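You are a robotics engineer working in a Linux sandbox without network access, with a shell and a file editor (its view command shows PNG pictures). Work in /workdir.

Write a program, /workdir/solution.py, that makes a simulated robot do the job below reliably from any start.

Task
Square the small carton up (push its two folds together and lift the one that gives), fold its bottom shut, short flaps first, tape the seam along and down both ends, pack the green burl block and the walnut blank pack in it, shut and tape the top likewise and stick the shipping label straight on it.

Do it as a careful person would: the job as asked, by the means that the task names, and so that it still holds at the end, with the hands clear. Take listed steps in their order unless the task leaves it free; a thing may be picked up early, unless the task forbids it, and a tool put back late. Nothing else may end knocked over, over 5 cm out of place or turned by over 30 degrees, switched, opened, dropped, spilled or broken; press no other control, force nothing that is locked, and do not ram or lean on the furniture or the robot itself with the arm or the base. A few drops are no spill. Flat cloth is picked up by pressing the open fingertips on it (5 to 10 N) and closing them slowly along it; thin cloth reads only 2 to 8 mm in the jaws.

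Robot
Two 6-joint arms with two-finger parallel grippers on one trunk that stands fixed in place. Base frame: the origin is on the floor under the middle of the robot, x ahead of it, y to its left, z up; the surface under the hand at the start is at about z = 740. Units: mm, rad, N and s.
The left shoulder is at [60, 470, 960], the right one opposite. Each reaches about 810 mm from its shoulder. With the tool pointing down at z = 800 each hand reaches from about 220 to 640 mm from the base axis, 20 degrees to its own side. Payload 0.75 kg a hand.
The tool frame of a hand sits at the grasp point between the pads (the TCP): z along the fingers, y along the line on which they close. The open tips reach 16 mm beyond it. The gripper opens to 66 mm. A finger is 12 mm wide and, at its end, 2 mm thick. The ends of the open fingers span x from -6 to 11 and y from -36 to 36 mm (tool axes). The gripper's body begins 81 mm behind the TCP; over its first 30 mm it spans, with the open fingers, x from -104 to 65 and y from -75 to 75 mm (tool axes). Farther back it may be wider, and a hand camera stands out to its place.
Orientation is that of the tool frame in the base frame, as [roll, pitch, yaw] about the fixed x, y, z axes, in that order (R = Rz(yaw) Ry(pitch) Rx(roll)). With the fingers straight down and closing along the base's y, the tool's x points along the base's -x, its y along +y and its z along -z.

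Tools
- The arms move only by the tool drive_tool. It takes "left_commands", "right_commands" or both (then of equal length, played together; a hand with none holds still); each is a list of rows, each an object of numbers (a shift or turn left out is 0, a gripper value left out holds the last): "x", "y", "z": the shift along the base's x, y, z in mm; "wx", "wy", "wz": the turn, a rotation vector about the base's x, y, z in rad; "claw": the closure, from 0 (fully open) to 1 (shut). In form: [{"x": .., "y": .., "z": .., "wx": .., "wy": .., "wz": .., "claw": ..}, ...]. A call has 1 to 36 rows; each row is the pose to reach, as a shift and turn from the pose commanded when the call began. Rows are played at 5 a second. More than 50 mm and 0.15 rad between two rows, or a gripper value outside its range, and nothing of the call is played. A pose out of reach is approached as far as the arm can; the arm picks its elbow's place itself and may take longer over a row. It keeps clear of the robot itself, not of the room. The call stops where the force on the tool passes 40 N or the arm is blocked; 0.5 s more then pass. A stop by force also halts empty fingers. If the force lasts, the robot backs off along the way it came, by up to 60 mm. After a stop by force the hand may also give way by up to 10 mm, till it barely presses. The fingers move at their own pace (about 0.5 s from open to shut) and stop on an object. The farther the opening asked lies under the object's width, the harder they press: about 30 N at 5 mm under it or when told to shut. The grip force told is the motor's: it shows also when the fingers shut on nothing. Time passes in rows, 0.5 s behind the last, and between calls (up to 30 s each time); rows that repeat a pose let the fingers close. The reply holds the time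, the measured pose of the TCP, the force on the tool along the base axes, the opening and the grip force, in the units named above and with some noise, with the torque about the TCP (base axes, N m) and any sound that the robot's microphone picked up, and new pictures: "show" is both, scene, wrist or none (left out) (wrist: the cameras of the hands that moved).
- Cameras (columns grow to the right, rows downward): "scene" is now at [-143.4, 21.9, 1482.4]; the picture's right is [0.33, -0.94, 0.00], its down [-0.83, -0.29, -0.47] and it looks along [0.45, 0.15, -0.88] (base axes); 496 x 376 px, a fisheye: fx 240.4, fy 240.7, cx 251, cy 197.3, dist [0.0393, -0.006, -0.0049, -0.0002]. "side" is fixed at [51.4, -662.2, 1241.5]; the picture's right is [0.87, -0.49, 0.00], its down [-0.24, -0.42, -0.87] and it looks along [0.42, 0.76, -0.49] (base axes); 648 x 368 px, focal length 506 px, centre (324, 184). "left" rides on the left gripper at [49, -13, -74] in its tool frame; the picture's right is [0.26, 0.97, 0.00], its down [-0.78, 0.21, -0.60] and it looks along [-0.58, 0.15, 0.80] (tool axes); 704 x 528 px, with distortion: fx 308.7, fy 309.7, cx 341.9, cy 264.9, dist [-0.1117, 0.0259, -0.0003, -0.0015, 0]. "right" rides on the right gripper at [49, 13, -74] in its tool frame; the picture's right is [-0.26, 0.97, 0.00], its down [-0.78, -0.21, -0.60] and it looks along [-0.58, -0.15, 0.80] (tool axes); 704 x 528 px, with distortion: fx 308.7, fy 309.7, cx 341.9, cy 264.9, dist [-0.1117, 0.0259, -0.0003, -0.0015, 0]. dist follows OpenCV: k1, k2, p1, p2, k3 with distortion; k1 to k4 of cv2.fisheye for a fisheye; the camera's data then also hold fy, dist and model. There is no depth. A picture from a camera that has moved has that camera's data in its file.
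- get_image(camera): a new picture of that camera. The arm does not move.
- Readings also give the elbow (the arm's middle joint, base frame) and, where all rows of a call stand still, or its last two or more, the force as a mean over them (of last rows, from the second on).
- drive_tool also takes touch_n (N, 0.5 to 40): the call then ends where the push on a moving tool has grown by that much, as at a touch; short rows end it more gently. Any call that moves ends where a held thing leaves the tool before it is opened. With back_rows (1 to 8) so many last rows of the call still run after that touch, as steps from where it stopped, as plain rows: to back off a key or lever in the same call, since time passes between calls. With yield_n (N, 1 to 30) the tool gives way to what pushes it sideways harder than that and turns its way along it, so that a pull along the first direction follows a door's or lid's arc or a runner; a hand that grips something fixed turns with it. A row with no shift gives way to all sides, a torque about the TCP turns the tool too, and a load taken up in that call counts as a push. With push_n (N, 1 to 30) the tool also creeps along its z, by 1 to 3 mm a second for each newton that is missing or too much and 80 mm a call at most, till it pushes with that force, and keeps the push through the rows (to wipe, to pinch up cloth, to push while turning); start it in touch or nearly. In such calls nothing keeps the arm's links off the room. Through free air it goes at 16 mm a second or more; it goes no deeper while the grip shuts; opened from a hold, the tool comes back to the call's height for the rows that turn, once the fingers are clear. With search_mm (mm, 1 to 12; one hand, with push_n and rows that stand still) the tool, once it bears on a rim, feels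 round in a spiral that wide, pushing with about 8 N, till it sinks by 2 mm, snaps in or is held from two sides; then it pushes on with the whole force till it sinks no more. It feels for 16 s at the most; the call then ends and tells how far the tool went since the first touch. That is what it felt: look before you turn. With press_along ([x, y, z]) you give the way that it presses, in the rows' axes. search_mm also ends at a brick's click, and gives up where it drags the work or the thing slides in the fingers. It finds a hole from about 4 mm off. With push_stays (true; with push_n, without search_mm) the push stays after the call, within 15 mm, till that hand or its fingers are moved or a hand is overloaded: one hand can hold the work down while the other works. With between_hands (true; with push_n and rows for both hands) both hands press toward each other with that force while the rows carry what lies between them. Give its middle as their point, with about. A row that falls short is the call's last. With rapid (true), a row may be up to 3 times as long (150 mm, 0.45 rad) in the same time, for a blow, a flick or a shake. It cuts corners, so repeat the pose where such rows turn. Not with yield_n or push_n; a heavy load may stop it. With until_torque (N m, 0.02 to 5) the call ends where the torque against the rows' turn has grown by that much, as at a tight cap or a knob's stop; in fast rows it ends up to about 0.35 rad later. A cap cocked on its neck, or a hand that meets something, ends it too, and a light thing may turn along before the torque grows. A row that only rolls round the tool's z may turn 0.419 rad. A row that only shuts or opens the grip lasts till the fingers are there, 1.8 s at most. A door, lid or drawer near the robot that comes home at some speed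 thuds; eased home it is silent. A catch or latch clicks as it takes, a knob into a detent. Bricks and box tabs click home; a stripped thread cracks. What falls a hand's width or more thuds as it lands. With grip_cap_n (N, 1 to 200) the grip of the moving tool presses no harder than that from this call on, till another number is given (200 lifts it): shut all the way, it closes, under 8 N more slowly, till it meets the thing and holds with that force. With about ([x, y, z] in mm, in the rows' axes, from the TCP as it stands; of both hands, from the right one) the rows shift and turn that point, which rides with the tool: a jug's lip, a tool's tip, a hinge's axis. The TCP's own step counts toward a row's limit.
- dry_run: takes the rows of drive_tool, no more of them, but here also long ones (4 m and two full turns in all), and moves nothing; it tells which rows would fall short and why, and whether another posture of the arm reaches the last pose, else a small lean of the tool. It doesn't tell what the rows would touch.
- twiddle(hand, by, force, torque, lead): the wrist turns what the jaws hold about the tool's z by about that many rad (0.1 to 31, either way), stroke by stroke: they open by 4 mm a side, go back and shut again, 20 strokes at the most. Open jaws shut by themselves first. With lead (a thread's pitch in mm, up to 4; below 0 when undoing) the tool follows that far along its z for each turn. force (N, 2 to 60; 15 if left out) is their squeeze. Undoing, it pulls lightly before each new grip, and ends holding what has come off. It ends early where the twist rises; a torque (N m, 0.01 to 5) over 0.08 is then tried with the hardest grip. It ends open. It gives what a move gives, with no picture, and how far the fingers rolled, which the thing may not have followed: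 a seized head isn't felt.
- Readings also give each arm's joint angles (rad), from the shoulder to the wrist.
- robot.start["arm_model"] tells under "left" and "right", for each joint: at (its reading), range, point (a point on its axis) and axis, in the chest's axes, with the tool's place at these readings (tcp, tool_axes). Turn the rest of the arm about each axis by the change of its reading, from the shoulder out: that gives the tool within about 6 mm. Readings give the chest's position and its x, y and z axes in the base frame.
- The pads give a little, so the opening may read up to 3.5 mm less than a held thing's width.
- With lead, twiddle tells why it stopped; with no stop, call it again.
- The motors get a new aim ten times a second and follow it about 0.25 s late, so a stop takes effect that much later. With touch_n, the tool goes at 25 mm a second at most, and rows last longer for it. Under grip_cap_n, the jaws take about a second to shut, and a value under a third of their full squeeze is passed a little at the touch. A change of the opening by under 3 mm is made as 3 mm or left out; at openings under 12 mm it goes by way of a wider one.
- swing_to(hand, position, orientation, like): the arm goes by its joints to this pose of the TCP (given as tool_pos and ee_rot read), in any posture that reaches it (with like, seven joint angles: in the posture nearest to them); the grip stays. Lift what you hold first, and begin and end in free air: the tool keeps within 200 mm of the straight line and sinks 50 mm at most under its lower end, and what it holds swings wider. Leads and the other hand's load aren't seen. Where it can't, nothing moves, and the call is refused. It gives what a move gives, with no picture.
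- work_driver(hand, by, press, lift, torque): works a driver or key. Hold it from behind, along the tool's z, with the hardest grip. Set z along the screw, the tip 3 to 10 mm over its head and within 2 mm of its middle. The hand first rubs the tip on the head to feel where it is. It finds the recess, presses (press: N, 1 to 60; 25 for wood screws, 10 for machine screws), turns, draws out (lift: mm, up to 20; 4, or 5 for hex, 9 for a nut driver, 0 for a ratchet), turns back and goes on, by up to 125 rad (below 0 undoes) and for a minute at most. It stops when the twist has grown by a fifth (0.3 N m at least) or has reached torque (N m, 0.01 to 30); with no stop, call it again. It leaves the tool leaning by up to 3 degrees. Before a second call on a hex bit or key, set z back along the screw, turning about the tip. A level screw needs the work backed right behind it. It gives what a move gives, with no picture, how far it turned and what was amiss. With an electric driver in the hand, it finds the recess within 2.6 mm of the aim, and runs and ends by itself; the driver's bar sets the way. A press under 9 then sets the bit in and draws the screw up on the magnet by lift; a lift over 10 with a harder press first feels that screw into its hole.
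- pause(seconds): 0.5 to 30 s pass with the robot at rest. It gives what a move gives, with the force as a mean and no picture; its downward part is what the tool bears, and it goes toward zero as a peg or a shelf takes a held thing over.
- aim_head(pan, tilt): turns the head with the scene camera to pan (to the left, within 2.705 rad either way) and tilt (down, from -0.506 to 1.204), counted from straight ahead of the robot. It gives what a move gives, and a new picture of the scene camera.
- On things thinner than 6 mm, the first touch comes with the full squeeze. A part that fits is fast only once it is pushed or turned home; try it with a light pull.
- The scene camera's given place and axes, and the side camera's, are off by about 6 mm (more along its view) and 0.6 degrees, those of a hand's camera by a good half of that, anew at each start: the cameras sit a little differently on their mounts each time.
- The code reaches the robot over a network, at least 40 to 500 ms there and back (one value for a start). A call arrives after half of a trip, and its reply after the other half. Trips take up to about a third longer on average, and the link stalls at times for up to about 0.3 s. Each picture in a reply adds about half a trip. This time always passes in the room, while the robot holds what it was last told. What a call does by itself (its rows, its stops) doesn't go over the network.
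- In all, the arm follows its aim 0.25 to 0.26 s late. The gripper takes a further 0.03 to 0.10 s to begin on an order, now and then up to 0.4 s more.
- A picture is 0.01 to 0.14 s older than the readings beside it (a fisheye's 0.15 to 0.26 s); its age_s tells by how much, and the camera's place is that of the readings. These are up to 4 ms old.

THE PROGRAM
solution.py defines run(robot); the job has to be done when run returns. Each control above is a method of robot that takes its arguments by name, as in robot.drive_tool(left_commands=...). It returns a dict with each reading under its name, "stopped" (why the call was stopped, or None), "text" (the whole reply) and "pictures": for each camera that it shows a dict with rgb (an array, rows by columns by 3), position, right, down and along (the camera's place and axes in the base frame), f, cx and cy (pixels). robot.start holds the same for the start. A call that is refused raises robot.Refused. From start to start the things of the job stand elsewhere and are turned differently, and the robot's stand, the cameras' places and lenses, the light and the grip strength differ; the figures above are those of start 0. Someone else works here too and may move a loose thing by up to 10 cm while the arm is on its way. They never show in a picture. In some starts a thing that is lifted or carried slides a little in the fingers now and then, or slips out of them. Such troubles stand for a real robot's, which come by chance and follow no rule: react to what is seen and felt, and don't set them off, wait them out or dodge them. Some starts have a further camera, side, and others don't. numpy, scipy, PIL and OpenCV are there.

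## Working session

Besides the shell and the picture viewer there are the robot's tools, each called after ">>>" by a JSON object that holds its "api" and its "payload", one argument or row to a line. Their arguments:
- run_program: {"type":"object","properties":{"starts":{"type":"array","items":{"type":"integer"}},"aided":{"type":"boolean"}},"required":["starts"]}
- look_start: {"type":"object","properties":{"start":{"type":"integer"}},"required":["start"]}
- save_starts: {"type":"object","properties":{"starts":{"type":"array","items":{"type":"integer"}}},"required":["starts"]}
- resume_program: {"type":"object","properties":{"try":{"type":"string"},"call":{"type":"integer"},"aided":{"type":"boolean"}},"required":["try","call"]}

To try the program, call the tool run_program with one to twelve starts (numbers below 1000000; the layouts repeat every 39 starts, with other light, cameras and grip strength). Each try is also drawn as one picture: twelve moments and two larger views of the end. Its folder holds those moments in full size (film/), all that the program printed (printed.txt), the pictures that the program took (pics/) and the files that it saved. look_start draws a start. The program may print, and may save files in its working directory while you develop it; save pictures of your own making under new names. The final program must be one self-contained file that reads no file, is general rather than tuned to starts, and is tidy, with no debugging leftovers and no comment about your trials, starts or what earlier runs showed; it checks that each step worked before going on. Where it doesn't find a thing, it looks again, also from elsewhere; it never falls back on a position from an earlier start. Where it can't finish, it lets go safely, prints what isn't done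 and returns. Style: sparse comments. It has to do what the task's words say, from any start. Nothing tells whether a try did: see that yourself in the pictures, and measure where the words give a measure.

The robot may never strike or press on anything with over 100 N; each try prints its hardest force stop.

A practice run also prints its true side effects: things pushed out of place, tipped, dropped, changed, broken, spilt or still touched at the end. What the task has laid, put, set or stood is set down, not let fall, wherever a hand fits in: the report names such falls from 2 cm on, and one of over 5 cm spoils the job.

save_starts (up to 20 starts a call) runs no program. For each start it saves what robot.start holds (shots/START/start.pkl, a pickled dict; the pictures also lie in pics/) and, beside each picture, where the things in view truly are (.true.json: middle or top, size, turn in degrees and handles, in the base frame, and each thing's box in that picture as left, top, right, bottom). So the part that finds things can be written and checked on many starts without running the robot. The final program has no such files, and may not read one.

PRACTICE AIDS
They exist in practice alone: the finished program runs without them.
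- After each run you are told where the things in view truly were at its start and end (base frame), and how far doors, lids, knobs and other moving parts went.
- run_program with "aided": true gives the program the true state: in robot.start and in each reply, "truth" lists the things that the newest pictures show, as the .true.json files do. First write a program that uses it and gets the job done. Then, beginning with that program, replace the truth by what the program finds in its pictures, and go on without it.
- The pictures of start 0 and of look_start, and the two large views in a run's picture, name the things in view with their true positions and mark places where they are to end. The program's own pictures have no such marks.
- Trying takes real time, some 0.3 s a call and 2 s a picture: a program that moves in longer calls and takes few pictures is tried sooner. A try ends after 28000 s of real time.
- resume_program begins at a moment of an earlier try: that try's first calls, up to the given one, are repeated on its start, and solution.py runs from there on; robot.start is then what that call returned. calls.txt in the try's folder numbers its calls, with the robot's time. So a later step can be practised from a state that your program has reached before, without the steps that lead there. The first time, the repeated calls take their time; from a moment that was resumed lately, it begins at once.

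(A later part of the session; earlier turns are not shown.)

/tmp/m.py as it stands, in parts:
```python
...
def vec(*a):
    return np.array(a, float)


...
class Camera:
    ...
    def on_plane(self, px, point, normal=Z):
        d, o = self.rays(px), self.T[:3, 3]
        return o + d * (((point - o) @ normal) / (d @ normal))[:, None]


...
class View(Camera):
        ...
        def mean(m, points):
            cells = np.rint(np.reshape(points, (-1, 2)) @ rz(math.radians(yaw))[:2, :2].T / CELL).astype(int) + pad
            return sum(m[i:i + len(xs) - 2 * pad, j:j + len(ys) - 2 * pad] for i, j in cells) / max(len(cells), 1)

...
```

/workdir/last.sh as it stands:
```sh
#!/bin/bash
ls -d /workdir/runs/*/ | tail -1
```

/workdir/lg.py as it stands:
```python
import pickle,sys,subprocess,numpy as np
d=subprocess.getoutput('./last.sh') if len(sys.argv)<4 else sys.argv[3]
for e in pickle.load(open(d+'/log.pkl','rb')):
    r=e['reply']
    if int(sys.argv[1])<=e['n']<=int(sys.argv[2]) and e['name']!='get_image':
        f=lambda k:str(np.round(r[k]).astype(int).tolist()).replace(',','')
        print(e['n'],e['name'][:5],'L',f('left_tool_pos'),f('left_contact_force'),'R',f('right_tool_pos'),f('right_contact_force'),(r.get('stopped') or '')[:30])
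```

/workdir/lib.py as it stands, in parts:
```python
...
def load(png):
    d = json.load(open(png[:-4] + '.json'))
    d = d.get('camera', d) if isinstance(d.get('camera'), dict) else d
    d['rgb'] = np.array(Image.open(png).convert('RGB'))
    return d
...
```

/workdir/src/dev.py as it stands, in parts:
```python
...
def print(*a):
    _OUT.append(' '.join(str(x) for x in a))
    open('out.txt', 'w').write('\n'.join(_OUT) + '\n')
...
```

>>> {"api": "run_program", "payload": {
  "starts": [1,3,12],
  "aided": true
}}

```text
start 1: the program ran to its end; ended at 312 s after 142 calls; force stops 0; side effects: ship carton back bottom is still touched; ship carton front bottom is still touched; ship gun is still touched; picture: runs/073_start1/film.png
truly, at the start (base frame, mm): small carton middle [395.0, -135.0, 742.0], turned -90.0 degrees; green burl block middle [335.0, 65.0, 757.0], turned -4.0 degrees; small carton inside top [350.0, -135.0, 818.0], turned -90.0 degrees; walnut blank pack middle [363.0, 146.0, 751.0], turned -14.0 degrees; shipping label middle [505.0, 140.0, 815.0], turned -90.0 degrees; label feeder middle [531.0, 140.0, 777.0], turned -90.0 degrees; maple pen blank middle [347.0, 315.0, 785.0], turned -90.0 degrees; small carton left bottom flap middle [310.0, -100.0, 748.0], turned to 0.0 degrees (shut 90.0, open 0.0); small carton front bottom flap middle [306.0, -135.0, 742.0], turned to 0.0 degrees (shut 90.0, open 0.0); maple pen blank middle [347.0, 360.0, 785.0], turned -90.0 degrees; small carton left wall middle [395.0, -100.0, 748.0], turned to 2.0 degrees (shut 90.0, open 0.0); blue sealing ring middle [281.0, 331.0, 767.0], turned -90.0 degrees; small carton back bottom flap middle [306.0, -285.0, 751.0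], turned to 0.0 degrees (shut 90.0, open 0.0); small carton back wall middle [395.0, -285.0, 751.0], turned to 178.0 degrees (shut 90.0, open 0.0); small carton left top flap middle [480.0, -100.0, 748.0], turned to 0.0 degrees (shut 90.0, open 0.0); maple pen blank middle [347.0, 405.0, 785.0], turned -90.0 degrees
truly, at the end (base frame, mm): small carton middle [311.0, -230.0, 866.0], turned -30.0 degrees; green burl block middle [365.0, 145.0, 779.0], turned -13.0 degrees; small carton inside top [349.0, -163.0, 911.0], turned -30.0 degrees; walnut blank pack middle [363.0, 146.0, 751.0], turned -14.0 degrees; shipping label middle [505.0, 140.0, 815.0], turned -90.0 degrees; small carton left bottom flap middle [284.0, -124.0, 913.0], turned to 90.1 degrees (shut 90.0, open 0.0); red tape gun middle [541.0, -280.0, 1069.0], turned 157.0 degrees; small carton left wall middle [250.0, -106.0, 866.0], turned to 92.3 degrees (shut 90.0, open 0.0); small carton back bottom flap middle [363.0, -127.0, 918.0], turned to 88.9 degrees (shut 90.0, open 0.0); small carton front bottom flap middle [330.0, -197.0, 917.0], turned to 90.3 degrees (shut 90.0, open 0.0); small carton back wall middle [382.0, -94.0, 866.0], turned to 87.7 degrees (shut 90.0, open 0.0); small carton right bottom flap middle [410.0, -200.0, 913.0], turned to 90.0 degrees (shut 90.0, open 0.0); small carton left top flap middle [250.0, -106.0, 781.0], turned to 0.1 degrees (shut 90.0, open 0.0); small carton front top flap middle [312.0, -228.0, 778.0], turned to 3.6 degrees (shut 90.0, open 0.0); small carton back top flap middle [383.0, -93.0, 778.0], turned to -1.4 degrees (shut 90.0, open 0.0); small carton right wall middle [443.0, -218.0, 866.0], turned to 92.3 degrees (shut 90.0, open 0.0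)
truly, parts that move: small carton left bottom flap turns from 90 (shut) to 0 (open) degrees: 0 at the start, 0 to 138.1 on the way, 90.1 at the end; small carton front bottom flap turns from 90 (shut) to 0 (open) degrees: 0 at the start, -1.7 to 90.3 on the way, 90.3 at the end; small carton left wall turns from 90 (shut) to 0 (open) degrees: 2 at the start, 2 to 135 on the way, 92.3 at the end; small carton back bottom flap turns from 90 (shut) to 0 (open) degrees: 0 at the start, -1.3 to 90.3 on the way, 88.9 at the end; small carton back wall turns from 90 (shut) to 0 (open) degrees: 178 at the start, 45 to 178 on the way, 87.7 at the end; small carton left top flap turns from 90 (shut) to 0 (open) degrees: 0 at the start, 0 to 0.1 on the way, 0.1 at the end; small carton front top flap turns from 90 (shut) to 0 (open) degrees: 0 at the start, -4.4 to 3.6 on the way, 3.6 at the end; small carton back top flap turns from 90 (shut) to 0 (open) degrees: 0 at the start, -1.4 to 6.6 on the way, -1.4 at the end
solution.py:1857: UserWarning: Optimal rotation is not uniquely or poorly defined for the given sets of vectors.
  Rm = Rotation.align_vectors(B - B.mean(0), A - A.mean(0))[0].as_matrix()

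start 3: the program ran to its end; ended at 409 s after 183 calls; force stops 2, the hardest at 42 N; side effects: none; picture: runs/073_start3/film.png
truly, at the start (base frame, mm): small carton middle [395.0, -135.0, 742.0], turned -90.0 degrees; green burl block middle [372.0, 79.0, 757.0], turned 9.0 degrees; small carton inside top [350.0, -135.0, 818.0], turned -90.0 degrees; walnut blank pack middle [317.0, 241.0, 751.0], turned 10.0 degrees; shipping label middle [505.0, 140.0, 815.0], turned -90.0 degrees; small carton left bottom flap middle [310.0, -100.0, 748.0], turned to 0.0 degrees (shut 90.0, open 0.0); small carton front bottom flap middle [306.0, -135.0, 742.0], turned to 0.0 degrees (shut 90.0, open 0.0); small carton left wall middle [395.0, -100.0, 748.0], turned to 2.0 degrees (shut 90.0, open 0.0); small carton back bottom flap middle [306.0, -285.0, 751.0], turned to 0.0 degrees (shut 90.0, open 0.0); small carton left top flap middle [480.0, -100.0, 748.0], turned to 0.0 degrees (shut 90.0, open 0.0); small carton back wall middle [395.0, -285.0, 751.0], turned to 178.0 degrees (shut 90.0, open 0.0); small carton front top flap middle [484.0, -135.0, 742.0], turned to 0.0 degrees (shut 90.0, open 0.0); maple pen blank middle [347.0, 315.0, 785.0], turned -90.0 degrees; small carton right bottom flap middle [310.0, -320.0, 744.0], turned to -0.0 degrees (shut 90.0, open 0.0); label feeder middle [531.0, 140.0, 777.0], turned -90.0 degrees; small carton back top flap middle [484.0, -285.0, 751.0], turned to 0.0 degrees (shut 90.0, open 0.0)
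truly, at the end (base frame, mm): small carton middle [368.0, -113.0, 742.0], turned -100.0 degrees; green burl block middle [316.0, 233.0, 779.0], turned -171.0 degrees; small carton inside top [324.0, -105.0, 818.0], turned -100.0 degrees; walnut blank pack middle [317.0, 241.0, 751.0], turned 10.0 degrees; shipping label middle [505.0, 140.0, 815.0], turned -90.0 degrees; maple pen blank middle [347.0, 405.0, 785.0], turned -90.0 degrees; maple pen blank middle [347.0, 360.0, 785.0], turned -90.0 degrees; maple pen blank middle [347.0, 315.0, 785.0], turned -90.0 degrees; black dial gauge middle [347.0, 550.0, 787.0], turned -90.0 degrees; inlet valve middle [342.0, 492.0, 774.0], turned -90.0 degrees; blue sealing ring middle [281.0, 331.0, 767.0], turned -90.0 degrees; fittings board middle [315.0, 440.0, 755.0], turned -90.0 degrees; small carton right wall middle [349.0, -224.0, 819.0], turned to 89.6 degrees (shut 90.0, open 0.0); small carton right bottom flap middle [265.0, -209.0, 818.0], turned to 0.4 degrees (shut 90.0, open 0.0); small carton right top flap middle [432.0, -239.0, 818.0], turned to -1.3 degrees (shut 90.0, open 0.0); small carton back wall middle [368.0, -114.0, 895.0], turned to 90.4 degrees (shut 90.0, open 0.0)
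truly, parts that move: small carton left bottom flap turns from 90 (shut) to 0 (open) degrees: 0 at the start, 0 to 0 on the way, 0 at the end; small carton front bottom flap turns from 90 (shut) to 0 (open) degrees: 0 at the start, 0 to 1.2 on the way, 1 at the end; small carton left wall turns from 90 (shut) to 0 (open) degrees: 2 at the start, 2 to 135 on the way, 89.6 at the end; small carton back bottom flap turns from 90 (shut) to 0 (open) degrees: 0 at the start, 0 to 0.3 on the way, 0.3 at the end; small carton left top flap turns from 90 (shut) to 0 (open) degrees: 0 at the start, 0 to 6.6 on the way, 1.2 at the end; small carton back wall turns from 90 (shut) to 0 (open) degrees: 178 at the start, 45 to 178 on the way, 90.4 at the end; small carton front top flap turns from 90 (shut) to 0 (open) degrees: 0 at the start, 0 to 7.6 on the way, 1 at the end; small carton right bottom flap turns from 90 (shut) to 0 (open) degrees: -0 at the start, -0.1 to 0.4 on the way, 0.4 at the end

start 12: the program ran to its end; ended at 564 s after 312 calls; force stops 1, the hardest at 40 N; side effects: none; picture: runs/073_start12/film.png
truly, at the start (base frame, mm): small carton middle [465.0, -68.0, 742.0], turned -110.0 degrees; green burl block middle [364.0, 123.0, 757.0], turned -167.0 degrees; small carton inside top [423.0, -52.0, 818.0], turned -110.0 degrees; walnut blank pack middle [335.0, 215.0, 751.0], turned 4.0 degrees; shipping label middle [505.0, 190.0, 815.0], turned -90.0 degrees; small carton back bottom flap middle [329.0, -177.0, 751.0], turned to 0.0 degrees (shut 90.0, open 0.0); small carton front bottom flap middle [382.0, -37.0, 742.0], turned to 0.0 degrees (shut 90.0, open 0.0); small carton left bottom flap middle [397.0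, -5.0, 748.0], turned to 0.0 degrees (shut 90.0, open 0.0); small carton right bottom flap middle [321.0, -211.0, 744.0], turned to -0.0 degrees (shut 90.0, open 0.0); small carton back wall middle [413.0, -208.0, 751.0], turned to 178.0 degrees (shut 90.0, open 0.0); small carton left wall middle [477.0, -35.0, 748.0], turned to 2.0 degrees (shut 90.0, open 0.0); small carton back top flap middle [496.0, -239.0, 751.0], turned to 0.0 degrees (shut 90.0, open 0.0); small carton front top flap middle [548.0, -99.0, 742.0], turned to 0.0 degrees (shut 90.0, open 0.0); small carton left top flap middle [557.0, -64.0, 748.0], turned to 0.0 degrees (shut 90.0, open 0.0); maple pen blank middle [347.0, 365.0, 785.0], turned -90.0 degrees; label feeder middle [531.0, 190.0, 777.0], turned -90.0 degrees
truly, at the end (base frame, mm): small carton middle [305.0, -172.0, 866.0], turned -33.0 degrees; green burl block middle [364.0, 123.0, 757.0], turned -167.0 degrees; small carton inside top [347.0, -107.0, 911.0], turned -33.0 degrees; walnut blank pack middle [335.0, 215.0, 751.0], turned 4.0 degrees; shipping label middle [505.0, 190.0, 815.0], turned -90.0 degrees; small carton front bottom flap middle [322.0, -146.0, 940.0], turned to 53.2 degrees (shut 90.0, open 0.0); small carton right bottom flap middle [411.0, -147.0, 914.0], turned to 88.4 degrees (shut 90.0, open 0.0); maple pen blank middle [347.0, 410.0, 785.0], turned -90.0 degrees; maple pen blank middle [347.0, 365.0, 785.0], turned -90.0 degrees; maple pen blank middle [347.0, 455.0, 785.0], turned -90.0 degrees; blue sealing ring middle [281.0, 381.0, 767.0], turned -90.0 degrees; blue sealing ring middle [281.0, 437.0, 767.0], turned -90.0 degrees; wide steel washer middle [281.0, 493.0, 767.0], turned -90.0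 degrees; push-in hose tail middle [347.0, 498.0, 769.0], turned -90.0 degrees; inlet valve middle [342.0, 542.0, 774.0], turned -90.0 degrees; small carton left bottom flap middle [286.0, -69.0, 914.0], turned to 88.3 degrees (shut 90.0, open 0.0)
truly, parts that move: small carton back bottom flap turns from 90 (shut) to 0 (open) degrees: 0 at the start, -1.3 to 90.3 on the way, 69.6 at the end; small carton front bottom flap turns from 90 (shut) to 0 (open) degrees: 0 at the start, -2.2 to 90.3 on the way, 53.2 at the end; small carton left bottom flap turns from 90 (shut) to 0 (open) degrees: 0 at the start, 0 to 142.4 on the way, 88.3 at the end; small carton right bottom flap turns from 90 (shut) to 0 (open) degrees: -0 at the start, -0 to 145.8 on the way, 88.4 at the end; small carton back wall turns from 90 (shut) to 0 (open) degrees: 178 at the start, 45 to 178 on the way, 91.6 at the end; small carton left wall turns from 90 (shut) to 0 (open) degrees: 2 at the start, 2 to 135 on the way, 88.4 at the end; small carton back top flap turns from 90 (shut) to 0 (open) degrees: 0 at the start, -2 to 7.3 on the way, 0.7 at the end; small carton front top flap turns from 90 (shut) to 0 (open) degrees: 0 at the start, -4.8 to 4.9 on the way, 3.7 at the end
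```

```bash
cd /workdir; for d in $(ls -d runs/* | tail -3); do echo "#### $d"; grep -v slack $d/out.txt | cut -c1-200; done
```

```text
#### runs/073_start1
== 0 look the table over: call 0 t=0
[8 t8] green [336 66 740] y-1 true [335 65 757] y-4 t0; walnu [364 145 740] y-14 true [363 146 751] y-14 t0;
[9 t8] see lying [395 -135 0 2 0 0 0 0 0] 1.00 true lying [395 -135 0 2 0 0 0 0 0]
== 1 make room: call 9 t=8
[10 t8] green [336 66 740] y-1 true [335 65 757] y-4 t0; walnu [364 145 740] y-14 true [363 146 751] y-14 t0;
[13 t21] hover L [308 67 865] g66 [335 65 757] y-4 t0 [363 146 751] y-14 t0
[17 t26] lifted L [306 68 876] g45 [334 64 860] y-2 t1 [363 146 751] y-14 t0
[18 t26] walnu [365 147 740] y-12 true [363 146 751] y-14 t0;
[21 t31] down | L e[1 0 -1] F[0 -1 0] g45 | R e[0 0 0] F[1 -1 2] g66 
[26 t45] green [366 144 762] y-14 true [365 145 779] y-13 t0; walnu [366 144 740] y-14 true [363 146 751] y-14 t0;
  spot [ 350.  -204.9] parking [ 480. -570.] -125
== 2 square the carton up: call 36 t=67
[37 t67] green [366 144 762] y-14 true [365 145 779] y-13 t0; walnu [366 144 740] y-14 true [363 146 751] y-14 t0;
[38 t67] see lying [395 -136 0 2 0 0 0 0 0] 1.00 true TILTED [395 -360 755] z[100 0 0] ang2
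[44 t82] see lying [360 -202 0 2 0 0 0 0 0] 1.00 true lying [360 -201 -1 2 0 0 0 0 0]
[52 t101] pressed [ -1.3 128.6   6.4] [   0.8 -254.2    3.2] | L e[-2 3 0] F[4 19 9] g40 | R e[4 3 2] F[1 -21 -1] g40 
[53 t105] arc | L e[-2 3 0] F[4 11 8] g40 | R e[5 -29 5] F[0 -30 8] g40 TILTED [359 -258 804] z[100 0 0] ang2
[56 t109] see lying [362 -194 0 1 0 1 -1 -2 0] 0.80 true lying [359 -192 1 2 0 0 0 0 0]
  FAILED: the folds didn't open
[64 t124] see lying [362 -194 0 1 0 0 -1 -2 0] 0.79 true lying [359 -192 1 2 0 0 0 0 0]
[65 t124] green [366 144 762] y-14 true [365 145 779] y-13 t0; walnu [366 144 740] y-14 true [363 146 751] y-14 t0;
[66 t124] see lying [359 -193 1 2 0 0 0 0 0] 1.00 true lying [359 -192 1 2 0 0 0 0 0]
[73 t140] pressed [ -2.1 133.7   6.4] [   3.1 -248.6    3.3] | L e[-3 3 0] F[1 21 7] g40 | R e[2 4 1] F[0 -25 0] g40 
[74 t144] arc | L e[-3 3 0] F[2 9 5] g40 | R e[3 7 5] F[0 -8 6] g40 lying [355 -180 1 53 0 0 0 0 0]
[77 t148] see lying [357 -179 1 16 0 0 -1 -2 0] 0.78 true lying [355 -179 1 17 0 0 0 0 0]
[83 t164] raised | L e[-6 0 0] F[2 2 5] g40 | R e[-3 5 0] F[-1 -1 0] g40 lying [350 -180 0 93 0 0 0 0 0]
[87 t183] over | L e[1 3 10] F[2 -1 0] g40 | R e[8 4 20] F[-6 -10 30] g40 lying [360 -155 0 135 0 0 0 0 0]
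[91 t193] see lying [354 -175 0 94 0 0 3 -1 2] 0.85 true lying [353 -172 0 92 0 0 0 0 0]
== 3 stand it on end: call 91 t=193
[95 t205] squeezed | L e[-17 -13 1] F[-2 4 0] g50 | R e[-1 8 1] F[-1 -3 2] g50 
[96 t210] turned | L e[-24 -19 1] F[-3 3 1] g50 | R e[-6 15 1] F[-2 -1 1] g50 flaps [347 -151 -115 57 6 0 0 0 0]
[99 t215] see flaps [347 -150 -95 99 0 -1 3 2 -6] 0.66 true flaps [354 -145 -112 82 0 0 0 0 0]
== 4 fold the bottom shut: call 99 t=215
[102 t229] flap | L e[2 1 -8] F[2 -2 -2] g50 | R e[4 -3 1] F[-2 -1 2] g2 
[104 t232] see flaps [355 -155 -24 86 0 -2 0 -1 6] 0.71 true flaps [346 -151 -23 96 4 0 0 0 0]
[107 t236] see flaps [353 -154 -23 85 0 -2 0 -1 9] 0.73 true flaps [344 -150 -23 96 0 0 0 0 0]
[112 t264] short140 | L e[13 -1 16] F[10 -6 15] g34 | R e[-3 5 11] F[-14 3 14] g33 flaps [357 -150 -24 93 -1 -1 143 -1 138]
[115 t273] see flaps [350 -151 -25 92 0 -3 91 -2 91] 0.77 true flaps [351 -152 -24 93 0 -1 94 -1 91]
[118 t280] long90 | L e[5 -1 7] F[2 -6 13] g28 | R e[7 -6 1] F[4 2 7] g29 flaps [349 -160 -30 88 -1 88 90 90 90]
[119 t280] see flaps [347 -162 -31 88 0 91 90 89 89] 0.68 true flaps [349 -160 -30 88 -1 88 90 90 90]
[126 t293] see flaps [346 -162 -31 87 0 91 90 90 89] 0.77 true flaps [347 -162 -30 88 -1 90 90 89 90]
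== 5 tape the bottom: call 126 t=293
[134 t308] hover: flaps [346 -162 -30 88 -1 90 90 89 90] | roller [108 -7 39] lean 12 roll -2 | grip [-36 -17 35] phi 43 pry 1 g22 e[2 0 -6] F[1 0 -7] M[-3 5 4]
[138 t310] look: flaps [347 -162 -30 88 -1 90 90 89 90] | roller [108 -7 39] lean 12 roll -2 | grip [-36 -17 35] phi 43 pry 1 g22 e[2 0 -6] F[-1 0 -6] M[-4 3 4]
[142 t311] look: flaps [347 -162 -30 88 -1 90 90 89 90] | roller [147 -8 23] lean 13 roll -1 | grip [-37 -17 36] phi 43 pry 1 g22 e[3 -4 2] F[-3 -3 -6] M[-3 2 -5]
EXC RuntimeError('stop') [('run', 1930), ('attempt', 1451), ('tape', 1713), ('tape_seam', 1940)]
#### runs/073_start12
== 0 look the table over: call 0 t=0
[8 t8] green [366 125 740] y14 true [364 123 757] y-167 t0; walnu [337 216 740] y3 true [335 215 751] y4 t0;
[9 t8] see lying [467 -67 -20 2 0 0 0 0 0] 1.00 true ?
== 1 make room: call 9 t=8
[10 t8] green [366 125 740] y14 true [364 123 757] y-167 t0; walnu [337 216 740] y3 true [335 215 751] y4 t0;
  spot [ 350.  -231.6] parking [ 480. -600.] -125
== 2 square the carton up: call 20 t=32
[21 t32] green [366 125 740] y14 true [364 123 757] y-167 t0; walnu [337 216 740] y3 true [335 215 751] y4 t0;
[22 t32] see lying [467 -67 -20 2 0 0 0 0 0] 1.00 true ?
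[28 t48] see lying [352 -231 0 2 0 0 0 0 0] 1.00 true lying [352 -231 -1 2 0 0 0 0 0]
[35 t64] pressed [ -0.2 130.5  -4.1] [   4.2 -246.2    7.1] | L e[-2 2 0] F[0 23 12] g40 | R e[2 2 2] F[1 -20 -2] g40 
[36 t68] arc | L e[-6 0 0] F[3 7 5] g40 | R e[2 1 6] F[-1 -12 10] g40 lying [351 -223 2 54 0 0 0 0 0]
[39 t72] see lying [355 -222 2 16 0 0 -1 -2 0] 0.80 true lying [351 -222 2 17 0 0 0 0 0]
[45 t88] raised | L e[-1 3 0] F[0 6 10] g40 | R e[1 6 4] F[0 -2 1] g40 lying [352 -217 3 90 0 0 0 0 0]
  [48] STOPPED stopped in row 15 (right hand): the force on the tool passed its limit
  FAILED: stopped in row 15 (right hand): the force on the tool passed its limit at 40 N (the readings are from after the stop); the commanded pose is now the measured one
[56 t110] see lying [365 -214 2 102 0 0 1 -2 1] 0.77 true lying [360 -169 2 84 0 0 0 0 0]
== 3 stand it on end: call 56 t=110
[60 t123] squeezed | L e[0 -1 -2] F[-2 16 3] g50 | R e[4 -1 -2] F[2 -13 3] g50 
[61 t127] turned | L e[-3 -2 -6] F[0 13 -1] g50 | R e[3 -2 1] F[-2 -14 1] g50 flaps [376 -120 -91 80 44 0 0 0 0]
[64 t132] see flaps [378 -116 -90 87 0 0 -2 -3 -3] 0.80 true flaps [375 -118 -90 86 0 0 0 0 0]
== 4 fold the bottom shut: call 64 t=132
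[67 t144] flap | L e[-2 -2 -8] F[2 -2 -2] g50 | R e[0 -3 -3] F[-1 0 1] g3 
[69 t148] see flaps [368 -113 -19 96 0 5 -3 -2 -4] 0.78 true flaps [365 -114 -18 98 2 -1 0 0 0]
[71 t151] see flaps [348 -115 -23 97 0 9 -1 -2 -2] 0.78 true flaps [346 -115 -22 99 1 -1 0 0 0]
[74 t154] see flaps [344 -114 -23 98 0 -1 -2 -2 2] 0.78 true flaps [346 -116 -22 99 0 -1 0 0 0]
[79 t182] short140 | L e[9 1 4] F[10 -6 9] g34 | R e[-5 9 12] F[-14 1 17] g33 flaps [341 -109 -22 93 -1 -1 146 -1 142]
[82 t191] see flaps [339 -111 -23 92 0 -2 86 -3 86] 0.77 true flaps [338 -114 -23 92 0 -1 88 -1 86]
[85 t198] long90 | L e[1 0 -5] F[0 -3 10] g29 | R e[2 1 -1] F[2 3 7] g29 flaps [347 -113 -27 92 -1 90 90 90 90]
[86 t198] see flaps [344 -117 -30 88 0 90 90 89 90] 0.68 true flaps [347 -114 -27 92 -1 90 90 90 90]
[94 t212] see flaps [344 -113 -28 87 0 91 90 89 90] 0.78 true flaps [345 -114 -27 90 -1 88 90 90 90]
== 5 tape the bottom: call 94 t=212
  [100] STOPPED stopped in row 10 (right hand): the held thing left the tool; the comm
  [100] heard: thud
  the right hand lost what it held
  the tape gun not seen at once
  the tape gun can't be seen
  the tape gun not seen at once
  the tape gun can't be seen
  the tape gun not seen at once
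  the tape gun can't be seen
  FAILED: the tape gun can't be seen
[128 t269] see flaps [354 -102 -30 90 0 52 87 51 88] 0.79 true flaps [353 -103 -30 90 -2 53 88 87 88]
[131 t280] long90 | L e[8 -6 22] F[0 0 2] g30 | R e[0 2 0] F[0 1 10] g28 flaps [352 -107 -30 91 -1 90 90 56 90]
[132 t280] see flaps [353 -105 -31 90 0 90 90 89 90] 0.70 true flaps [352 -107 -30 91 -1 90 90 56 90]
[141 t295] see flaps [353 -105 -31 90 0 89 90 88 90] 0.73 true flaps [352 -108 -30 91 -1 66 89 68 88]
  the tape gun not seen at once
  the tape gun can't be seen
  the tape gun not seen at once
  the tape gun can't be seen
  the tape gun not seen at once
  the tape gun can't be seen
  the tape gun not seen at once
  the tape gun can't be seen
  FAILED: the tape gun can't be seen
[173 t341] see flaps [354 -102 -32 90 0 52 88 51 89] 0.81 true flaps [353 -103 -31 91 -2 53 88 68 88]
[176 t353] long90 | L e[7 -6 21] F[0 1 2] g30 | R e[0 2 1] F[0 0 11] g28 flaps [351 -106 -31 91 -1 90 90 57 90]
[177 t353] see flaps [352 -102 -31 91 0 90 90 89 90] 0.68 true flaps [351 -106 -31 91 -1 90 90 57 90]
[186 t369] see flaps [350 -105 -31 90 0 89 90 88 90] 0.75 true flaps [351 -107 -31 91 -1 66 89 67 88]
  the tape gun not seen at once
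  the tape gun can't be seen
  the tape gun not seen at once
  the tape gun can't be seen
  the tape gun not seen at once
  the tape gun can't be seen
  the tape gun not seen at once
  the tape gun can't be seen
  FAILED: the tape gun can't be seen
[218 t416] see flaps [351 -103 -32 90 0 52 86 51 88] 0.82 true flaps [351 -105 -32 91 -2 53 88 67 88]
[221 t427] long90 | L e[8 -6 22] F[1 0 2] g30 | R e[-1 2 1] F[1 0 12] g28 flaps [349 -109 -32 91 -1 90 90 55 90]
[222 t427] see flaps [349 -104 -31 94 0 91 90 89 90] 0.68 true flaps [349 -109 -32 91 -1 90 90 55 90]
[231 t444] see flaps [350 -107 -31 90 1 90 90 88 90] 0.74 true flaps [349 -109 -31 91 -1 67 89 68 89]
  the tape gun not seen at once
  the tape gun can't be seen
  the tape gun not seen at once
  the tape gun can't be seen
  the tape gun not seen at once
  the tape gun can't be seen
  the tape gun not seen at once
  the tape gun can't be seen
  FAILED: the tape gun can't be seen
[263 t490] see flaps [350 -104 -32 91 0 52 87 51 88] 0.83 true flaps [350 -106 -32 91 -2 53 88 68 88]
[266 t501] long90 | L e[7 -7 23] F[0 -1 3] g30 | R e[-1 1 1] F[0 0 12] g28 flaps [348 -110 -32 92 -1 90 90 55 90]
[267 t501] see flaps [348 -107 -31 94 0 91 90 89 90] 0.61 true flaps [348 -110 -32 92 -1 90 90 55 90]
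[276 t518] see flaps [348 -108 -32 91 1 90 90 88 90] 0.73 true flaps [348 -111 -32 92 -1 68 89 70 89]
  the tape gun not seen at once
  the tape gun can't be seen
  the tape gun not seen at once
  the tape gun can't be seen
  the tape gun not seen at once
  the tape gun can't be seen
  the tape gun not seen at once
  the tape gun can't be seen
  FAILED: the tape gun can't be seen
EXC Failed("the tape gun can't be seen") [('attempt', 1451), ('tape', 1709), ('fetch_gun', 1746), ('fetch_gun', 1733), ('find', 1486)]
#### runs/073_start3
== 0 look the table over: call 0 t=0
[8 t8] green [374 81 740] y9 true [372 79 757] y9 t0; walnu [320 241 740] y8 true [317 241 751] y10 t0;
[9 t8] see lying [398 -135 0 2 0 0 0 0 0] 1.00 true ?
== 1 make room: call 9 t=8
[10 t8] green [374 81 740] y9 true [372 79 757] y9 t0; walnu [320 241 740] y8 true [317 241 751] y10 t0;
[12 t14] hover L [404 87 863] g66 [372 79 757] y9 t0 [317 241 751] y10 t0
[16 t19] lifted L [403 86 876] g44 [372 79 859] y9 t3 [317 241 751] y10 t0
[17 t19] walnu [318 241 740] y9 true [317 241 751] y10 t0;
[21 t31] down | L e[2 -2 0] F[0 0 2] g44 | R e[0 0 1] F[1 -1 1] g66 
[26 t43] green [316 235 762] y11 true [316 233 779] y-171 t0; walnu [316 235 740] y11 true [317 241 751] y10 t0;
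  spot [ 350.  -135.2] parking [ 450. -570.] -125
== 2 square the carton up: call 36 t=65
[37 t65] green [316 236 762] y11 true [316 233 779] y-171 t0; walnu [316 236 740] y11 true [317 241 751] y10 t0;
[38 t65] see lying [398 -135 0 2 0 0 0 0 0] 1.00 true lying [395 -135 0 2 0 0 0 0 0]
[44 t79] see lying [362 -133 0 2 0 0 0 0 0] 1.00 true lying [360 -133 0 2 0 0 0 0 0]
[52 t100] pressed [ -2.5 137.3  -0. ] [   5.9 -245.1    7.3] | L e[-1 2 0] F[4 19 7] g40 | R e[3 2 2] F[0 -22 -1] g39 
[53 t104] arc | L e[-2 4 0] F[0 16 7] g40 | R e[8 -23 2] F[-1 -25 7] g39 TILTED [362 -175 804] z[100 5 0] ang2
[56 t108] see lying [359 -110 1 2 0 1 -1 -2 0] 0.81 true lying [355 -110 1 2 0 0 0 0 0]
  FAILED: the folds didn't open
[64 t123] see lying [359 -110 1 2 0 0 -1 -2 0] 0.80 true lying [355 -110 1 2 0 0 0 0 0]
[65 t123] green [316 236 762] y11 true [316 233 779] y-171 t0; walnu [316 236 740] y11 true [317 241 751] y10 t0;
[66 t123] see lying [357 -110 2 2 0 0 0 0 0] 1.00 true lying [355 -110 1 2 0 0 0 0 0]
  [69] STOPPED stopped in row 2 (right hand): the force on the tool passed its limit 
  FAILED: stopped in row 2 (right hand): the force on the tool passed its limit at 42 N (the readings are from after the stop); the commanded pose is now the measured one
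[77 t148] see lying [350 -115 1 2 0 1 -1 -2 0] 0.79 true lying [347 -114 1 2 0 0 0 0 0]
[78 t148] green [316 236 762] y11 true [316 233 779] y-171 t0; walnu [316 236 740] y11 true [317 241 751] y10 t0;
[79 t148] see lying [348 -114 1 2 0 0 0 0 0] 1.00 true lying [347 -114 1 2 0 0 0 0 0]
[85 t163] see lying [353 -129 1 2 0 0 0 0 0] 1.00 true lying [352 -128 0 2 0 0 0 0 0]
[93 t182] pressed [ -2.8 137.3   0.3] [   4.7 -244.2    7.8] | L e[-1 2 0] F[2 22 7] g39 | R e[4 2 1] F[1 -25 -1] g39 
[94 t186] arc | L e[-3 1 0] F[3 6 5] g39 | R e[-1 10 3] F[0 -6 3] g40 lying [343 -110 4 55 0 0 0 0 0]
[97 t190] see lying [345 -108 3 17 0 0 -1 -2 0] 0.79 true lying [341 -108 3 17 0 0 0 0 0]
[103 t205] raised | L e[3 3 0] F[-1 9 10] g39 | R e[6 2 9] F[-2 -9 12] g47 lying [344 -97 4 85 0 0 0 0 0]
  [106] STOPPED stopped in row 15 (right hand): the force on the tool passed its limit
  FAILED: stopped in row 15 (right hand): the force on the tool passed its limit at 42 N (the readings are from after the stop); the commanded pose is now the measured one
[114 t229] see lying [364 -102 4 102 0 0 0 -4 0] 0.79 true lying [357 -58 4 85 0 0 1 -1 0]
== 3 stand it on end: call 114 t=229
[118 t242] squeezed | L e[5 4 1] F[-4 25 8] g50 | R e[12 -9 0] F[1 -20 4] g50 
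[119 t247] turned | L e[2 -3 6] F[0 10 3] g50 | R e[-11 13 -1] F[-6 -6 3] g49 TILTED [367 -110 902] z[83 -6 -56] ang119
[122 t251] see lying [375 -107 -10 84 0 0 5 -3 -2] 0.82 true lying [372 -110 -10 85 0 1 1 -1 0]
  FAILED: the carton slipped
[128 t265] see lying [375 -108 -10 85 0 0 5 -3 -2] 0.82 true lying [372 -110 -10 85 0 1 1 -1 0]
[132 t277] squeezed | L e[4 5 0] F[-4 22 7] g50 | R e[9 -4 1] F[-3 -17 2] g50 
[133 t282] turned | L e[-5 -7 5] F[1 7 3] g50 | R e[-7 9 1] F[-4 -7 4] g49 TILTED [362 -115 903] z[77 -2 -64] ang127
[136 t286] see lying [373 -118 -10 87 0 0 5 -3 -1] 0.84 true lying [369 -120 -10 87 0 1 1 -1 0]
  FAILED: the carton slipped
[142 t301] see lying [373 -118 -10 87 -1 0 4 -3 -1] 0.84 true lying [369 -120 -10 87 0 1 1 -1 0]
[146 t313] squeezed | L e[5 5 0] F[-2 21 4] g50 | R e[8 -4 1] F[-3 -17 3] g50 
[147 t318] turned | L e[-3 -6 4] F[1 6 3] g50 | R e[-8 10 1] F[-5 -7 4] g49 TILTED [362 -115 902] z[74 -2 -67] ang130
[150 t323] see lying [371 -115 -10 89 -1 0 4 -2 5] 0.84 true lying [368 -116 -10 89 0 1 1 -1 0]
  FAILED: the carton slipped
[156 t337] see lying [371 -115 -10 89 -1 0 4 -3 5] 0.83 true lying [368 -116 -10 89 0 1 1 -1 0]
[160 t349] squeezed | L e[3 4 -1] F[-2 25 4] g50 | R e[9 -5 -1] F[-3 -19 3] g50 
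[161 t354] turned | L e[-5 -7 5] F[1 7 4] g50 | R e[-7 9 0] F[-4 -7 4] g49 TILTED [363 -115 904] z[74 -1 -67] ang128
[164 t358] see lying [372 -113 -10 89 -1 0 4 -3 5] 0.84 true lying [368 -114 -9 89 0 1 1 -1 0]
  FAILED: the carton slipped
[170 t373] see lying [372 -113 -10 89 -1 0 4 -3 5] 0.84 true lying [368 -114 -9 89 0 1 1 -1 0]
[174 t385] squeezed | L e[5 4 -1] F[-4 23 6] g50 | R e[8 -5 0] F[-2 -15 4] g50 
[175 t390] turned | L e[-6 -8 5] F[1 7 2] g50 | R e[-8 9 0] F[-4 -5 5] g49 TILTED [361 -115 904] z[75 -1 -66] ang127
[178 t394] see lying [372 -110 -10 89 -1 0 4 -3 4] 0.83 true lying [368 -113 -10 90 0 1 1 0 0]
  FAILED: the carton slipped
EXC Failed('the carton slipped') [('run', 1930), ('attempt', 1456), ('attempt', 1451), ('stand_up', 1644), ('tip_over', 1636)]
```

```bash
cd /workdir && cat mont.py | head -20; ls runs/073_start12/pics | sed -n 18,30p | tr '\n' ' '; python3 lg.py 93 103 runs/073_start12; python3 lg.py 92 98 runs/073_start1; python3 lg.py 67 69 runs/073_start3; ls runs/073_start1/pics | tail -7
```

```text
#!/usr/bin/env python3
"""mont.py out cols scale files...  (file may end in @x0,y0,x1,y1)"""
import sys,os
from PIL import Image, ImageDraw
def mont(out,cols,scale,files):
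    import glob
    files=[g+('@'+f.split('@')[1] if '@' in f else '') for f in files for g in sorted(glob.glob(f.split('@')[0]))]
    ims=[]
    for f in files:
        crop=None
        if '@' in f: f,c=f.split('@'); crop=tuple(map(int,c.split(',')))
        im=Image.open(f).convert('RGB')
        if crop: im=im.crop(crop)
        im=im.resize((int(im.width*scale),int(im.height*scale)),Image.LANCZOS)
        ImageDraw.Draw(im).text((3,3),os.path.basename(f)[:-4],fill=(255,255,0))
        ims.append(im)
    W=max(i.width for i in ims);H=max(i.height for i in ims)
    rows=(len(ims)+cols-1)//cols
    M=Image.new('RGB',(W*cols,H*rows))
    for i,im in enumerate(ims): M.paste(im,((i%cols)*W,(i//cols)*H))
009_scene.png 010_scene.json 010_scene.png 011_scene.json 011_scene.png 012_scene.json 012_scene.png 013_scene.json 013_scene.png 024_scene.json 024_scene.png 025_scene.json 025_scene.png 93 drive L [284 -76 933] [1 2 21] R [268 -421 1089] [0 0 -1] 
96 drive L [284 -76 933] [-1 2 20] R [494 -556 852] [-3 0 1] 
97 drive L [284 -76 933] [0 2 21] R [495 -556 773] [-3 -1 0] 
98 drive L [284 -76 933] [0 3 20] R [496 -557 772] [-2 0 2] 
99 drive L [284 -76 933] [-1 4 23] R [475 -590 920] [3 -2 -6] 
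100 drive L [283 -77 935] [0 2 5] R [462 -616 1104] [-1 1 -1] stopped in row 10 (right hand)
101 drive L [283 -77 935] [-2 2 5] R [462 -615 1169] [-3 2 -1] 
102 drive L [283 -77 935] [-1 0 5] R [270 -418 1090] [2 0 2] 
103 swing L [283 -77 936] [-2 2 5] R [269 -420 1090] [-2 0 -2] 
92 drive L [355 -12 907] [-1 1 1] R [358 -331 921] [1 0 0] 
93 drive L [354 -20 830] [-1 1 2] R [360 -324 847] [-1 0 2] 
94 drive L [357 -38 822] [-3 8 4] R [361 -306 836] [-3 -5 5] 
95 drive L [337 -54 824] [-2 4 0] R [353 -292 835] [-1 -3 2] 
96 drive L [352 -29 913] [-3 3 1] R [379 -255 913] [-2 -1 1] 
97 drive L [353 -29 868] [-2 2 3] R [379 -255 866] [-1 -2 2] 
98 drive L [378 60 985] [2 -2 -1] R [389 -343 993] [-1 0 -2] 
67 drive L [350 -63 820] [-2 3 1] R [361 -286 827] [2 0 0] 
68 drive L [351 -62 773] [0 1 1] R [362 -285 779] [0 0 1] 
69 drive L [351 -62 764] [-1 2 4] R [363 -285 774] [-4 -4 9] stopped in row 2 (right hand):
167_scene.png
169_left.json
169_left.png
170_right.json
170_right.png
171_scene.json
171_scene.png
```

```bash
cd /workdir && ls runs/073_start12/pics/*.png | sed -n 20,30p | xargs -n1 basename | tr '\n' ' '; python3 - <<'E'
import pickle
L=pickle.load(open('runs/073_start3/log.pkl','rb'))
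for e in L:
    if e['n'] in (68,69):
        print(e['n'],{k:(v if not isinstance(v,list) else [[round(x,2) for x in r.values()] for r in v]) for k,v in e['args'].items()}, e['reply']['stopped'])
L=pickle.load(open('runs/073_start12/log.pkl','rb'))
for e in L:
    if 96<=e['n']<=108:
        t=[t for t in e['reply'].get('truth',[]) if 'gun' in t['name']]
        print(e['n'],e['name'],e['reply'].get('right_finger_gap'),e['reply'].get('right_grasp_force'),[(x['centre'],x['yaw'],x['tilt']) for x in t])
E
python3 mont.py v/a.png 2 0.9 runs/073_start1/pics/16[59]_left.png runs/073_start1/pics/170_right.png runs/073_start1/pics/171_scene.png
```

```text
081_scene.png 088_scene.png 090_scene.png 093_scene.png 103_scene.png 107_scene.png 116_scene.png 117_scene.png 127_scene.png 129_scene.png 130_scene.png 68 {'left_commands': [[-1.78, 3.31, -28.63, 0.01, 0.01, 0.0], [-1.74, 3.34, -52.83, 0.01, 0.01, 0.0]], 'right_commands': [[0.17, -0.08, -24.11, -0.0, -0.0, -0.0], [0.31, -0.19, -48.23, -0.0, -0.0, -0.0]]} None
69 {'left_commands': [[-2.04, 3.68, -14.95, 0.02, 0.01, -0.0], [-4.08, 7.36, -29.53, 0.03, 0.02, -0.0]], 'right_commands': [[-2.61, -1.26, -9.12, -0.0, 0.01, 0.0], [-5.1, -2.48, -18.06, -0.01, 0.02, 0.0]]} stopped in row 2 (right hand): the force on the tool passed its limit at 42 N (the readings are from after the stop); the commanded pose is now the measured one
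96 drive_tool 55.7 0.1 [([486.0, -600.0, 769.0], -120.0, 0)]
97 drive_tool 55.7 0.1 [([486.0, -600.0, 769.0], -120.0, 0)]
98 drive_tool 22.3 28.8 [([489.0, -602.0, 769.0], -118.0, 0)]
99 drive_tool 21.8 27.3 [([481.0, -623.0, 885.0], -113.0, 57)]
100 drive_tool 0.0 22.3 []
101 drive_tool 55.7 0.1 []
102 drive_tool 55.7 0.1 []
103 swing_to 55.7 0.0 []
104 get_image None None []
105 drive_tool 55.7 0.1 []
106 aim_head 55.7 0.1 []
107 aim_head 55.7 0.1 []
108 aim_head 55.7 0.0 []
```

View /workdir/v/a.png

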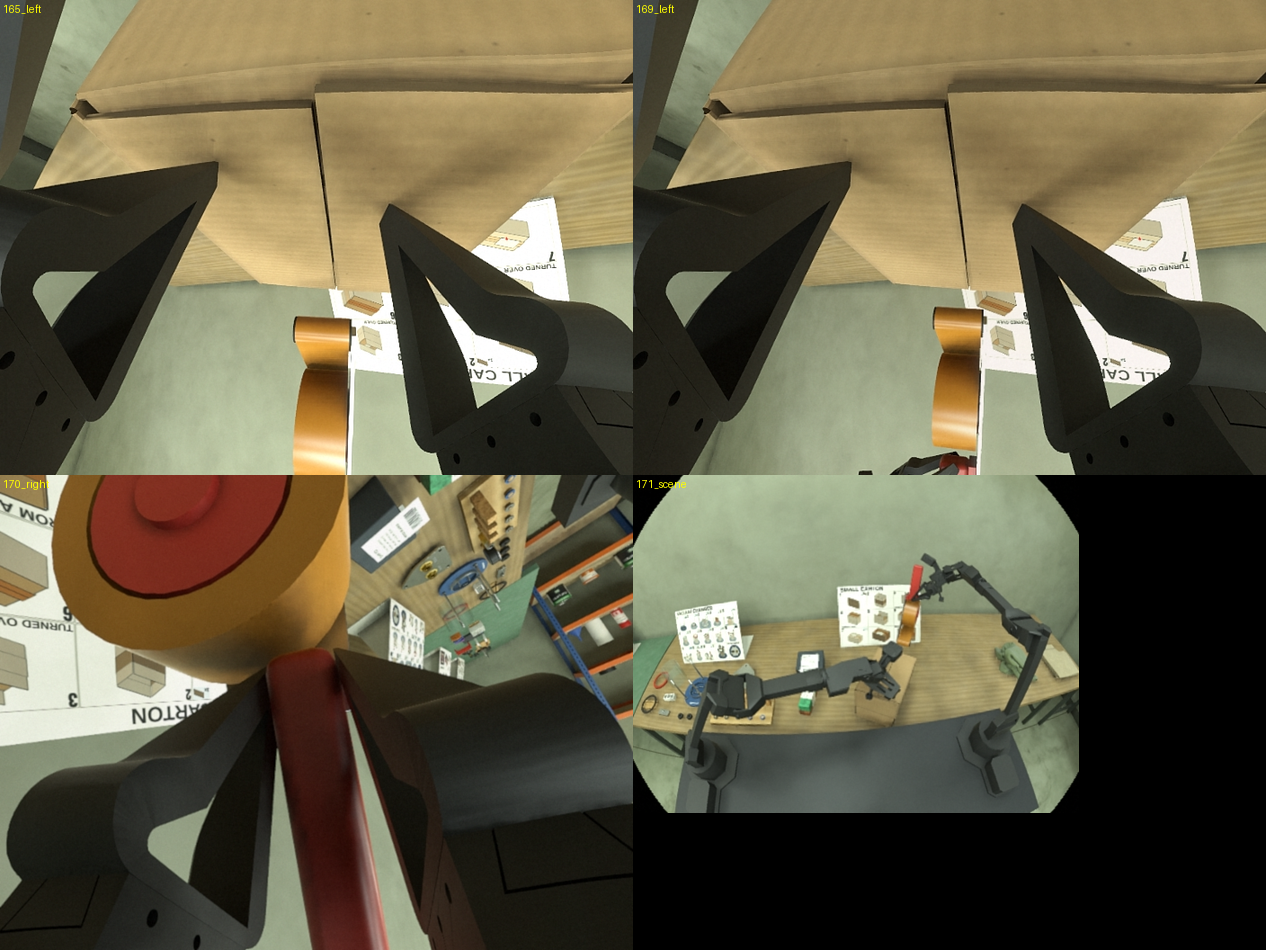

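```bash
cd /workdir; ls runs/073_start12/film; python3 mont.py v/a.png 2 1.4 runs/073_start12/pics/12[79]_scene.png
```

```text
00_0s.png
01_253s.png
02_326s.png
03_393s.png
04_447s.png
05_460s.png
06_478s.png
07_521s.png
08_530s.png
09_539s.png
10_546s.png
11_564s.png
```

View /workdir/v/a.png

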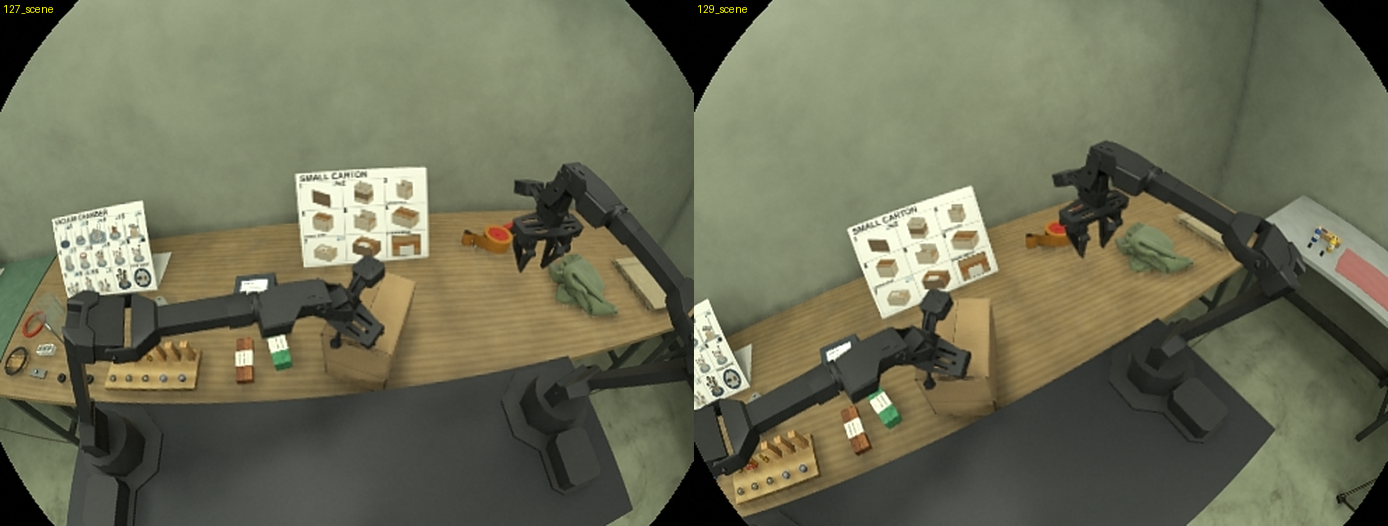

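```bash
cd /workdir && cat plib.py | head -40; cat > q21.py <<'E'
from plib import *
import json
from PIL import Image
p=json.load(open('runs/073_start12/pics/127_scene.json')); p['rgb']=np.array(Image.open('runs/073_start12/pics/127_scene.png').convert('RGB'))
c=Camera(p)
print(c.on_plane([(498/1.4,233/1.4),(467/1.4,232/1.4),(512/1.4,224/1.4)],vec(0,0,793)))
E
python3 q21.py
```

```text
from lib import *
import time
for f in ('b_robot','c_carton','d1_fit','d2_eyes'): exec(open('/workdir/src/%s.py'%f).read())
class Fake:
    def __init__(s,st): s.start=st
def shot(s):
    st=pickle.load(open(f'shots/{s}/start.pkl','rb')); return Eyes(Rig(Fake(st))),st['pictures']['scene'],{t['name']:t for t in json.load(open(f'shots/{s}/pics/000_scene.true.json'))['things']}
def draw(view,edges,p,half=60,sc=5,solids=None):
    u,v=view.project(np.array(p,float)).astype(int); rgb=view.rgb.copy(); rgb[view.hidden>0]//=2; rgb[view.hidden>0,2]+=60
    im=Image.fromarray(rgb).crop((u-half,v-half,u+half,v+half)).resize((int(2*half*sc),)*2,Image.BICUBIC); d=ImageDraw.Draw(im)
    if solids is not None: edges=edges[~screened(view.T[:3,3],edges.mean(1),solids)]
    for a,b in (view.project(edges)-(u-half,v-half)+.5)*sc: d.line([*(a*.8+b*.2),*(a*.2+b*.8)],fill=(0,255,255))
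    return im

NAMES = ['front', 'left', 'back', 'right']
def truth_carton(seen, mem):
    get = lambda n, d=0: mem['small carton ' + n]['now'] if 'small carton ' + n in mem else d
    ang = next((seen['small carton %s wall' % n]['now'] if n != 'back' else 180 - seen['small carton back wall']['now'] for n in NAMES[1:] if 'small carton %s wall' % n in seen), get('left wall', 90))
    up, lo = [get(n + ' top flap') for n in NAMES], [get(n + ' bottom flap') for n in NAMES]
    names = ['small carton'] + ['small carton %s wall' % n for n in NAMES[1:]] + ['small carton %s %s flap' % (n, e) for e in ('top', 'bottom') for n in NAMES]
    pairs = [(P[0][:3, 3], seen[n]['centre']) for n, P in zip(names, panels(ang, up, lo)) if n in seen]
    if len(pairs) < 4: return None
    A, B = (np.array(a, float) for a in zip(*pairs))
    Rm = Rotation.align_vectors(B - B.mean(0), A - A.mean(0))[0].as_matrix()
    F = pose(B.mean(0) - Rm @ A.mean(0), Rm)
    if F[2, 1] > 0.99:
        C = F @ pose((-75 * math.cos(math.radians(ang)) * -1, 0, 0), LYING.T)
        return Carton('lying', (*C[:2, 3], heading(C), ang, 0, *up))
    if F[2, 2] < -0.99:
        C = F @ pose(R=rot(Y, 180)); return Carton('on flaps', (*F[:2, 3], heading(C), 180 - ang, F[2, 3] - 866.5, lo[0], lo[3], lo[2], lo[1]))
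    if F[2, 2] > 0.99: return Carton('on bottom', (*F[:2, 3], heading(F), ang, F[2, 3] - 794.1, *up))
def frames(run, cam='scene'):
    run = glob.glob('/workdir/runs/%s*/' % run)[0]
    log = pickle.load(open(run + 'log.pkl', 'rb')); files = sorted(glob.glob(run + 'pics/*_%s.png' % cam), key=lambda f: int(f.split('/')[-1].split('_')[0]))
    ents = []; last = None; mem = {}
    for e in log:
        r = e['reply']
        if 'left_tool_pos' in r: last = r
        seen = {t['name']: t for t in r.get('truth', [])}; mem = {**mem, **seen}
        if cam in e['pics']: ents.append((e, last, seen, mem))
[[ 728.2 -626.9  793. ]
 [ 740.4 -506.1  793. ]
 [ 778.8 -712.9  793. ]]
```

```bash
cd /workdir && sed -n 40,60p plib.py; python3 - <<'E'
import numpy as np
from PIL import Image
im=np.array(Image.open('runs/073_start1/pics/165_left.png').convert('RGB')).astype(float)
card=np.median(im[150:300,300:400].reshape(-1,3),0); print(card)
def t(u,v):
    c=im[v-2:v+3,u-2:u+3].mean((0,1))/card; l=np.log(c+.05); return np.round([c.mean(),l[0]-l[1],l[2]-l[1]],2)
for v in (356,362,368,376,390,402,420,450,480,495,515): print(v,t(358,v))
print('finger',t(460,350),t(100,240),t(150,380),'wall',t(250,400),'table',t(200,290),t(660,220),'leaf',t(395,335),t(420,350))
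E
```

```text
        if cam in e['pics']: ents.append((e, last, seen, mem))
    for f, (e, last, seen, mem) in zip(files[-len(ents):], ents):
        if last: yield f, e, last, seen, mem
[185. 161. 109.]
356 [ 0.42  0.29 -0.46]
362 [ 0.6   0.27 -0.58]
368 [ 0.82  0.21 -0.43]
376 [ 1.24  0.09 -0.05]
390 [ 0.9   0.2  -0.57]
402 [ 0.48  0.24 -0.55]
420 [ 0.25  0.41 -0.8 ]
450 [ 0.6   0.28 -0.63]
480 [ 0.9   0.19 -0.39]
495 [1.42 0.01 0.11]
515 [ 1.42 -0.02  0.05]
finger [ 0.22 -0.09  0.09] [ 0.24 -0.08  0.12] [ 0.31 -0.1   0.12] wall [ 1.12 -0.18  0.18] table [ 0.84 -0.03  0.03] [ 0.98 -0.03 -0.01] leaf [ 0.86  0.13 -0.15] [ 1.76 -0.13  0.38]
```

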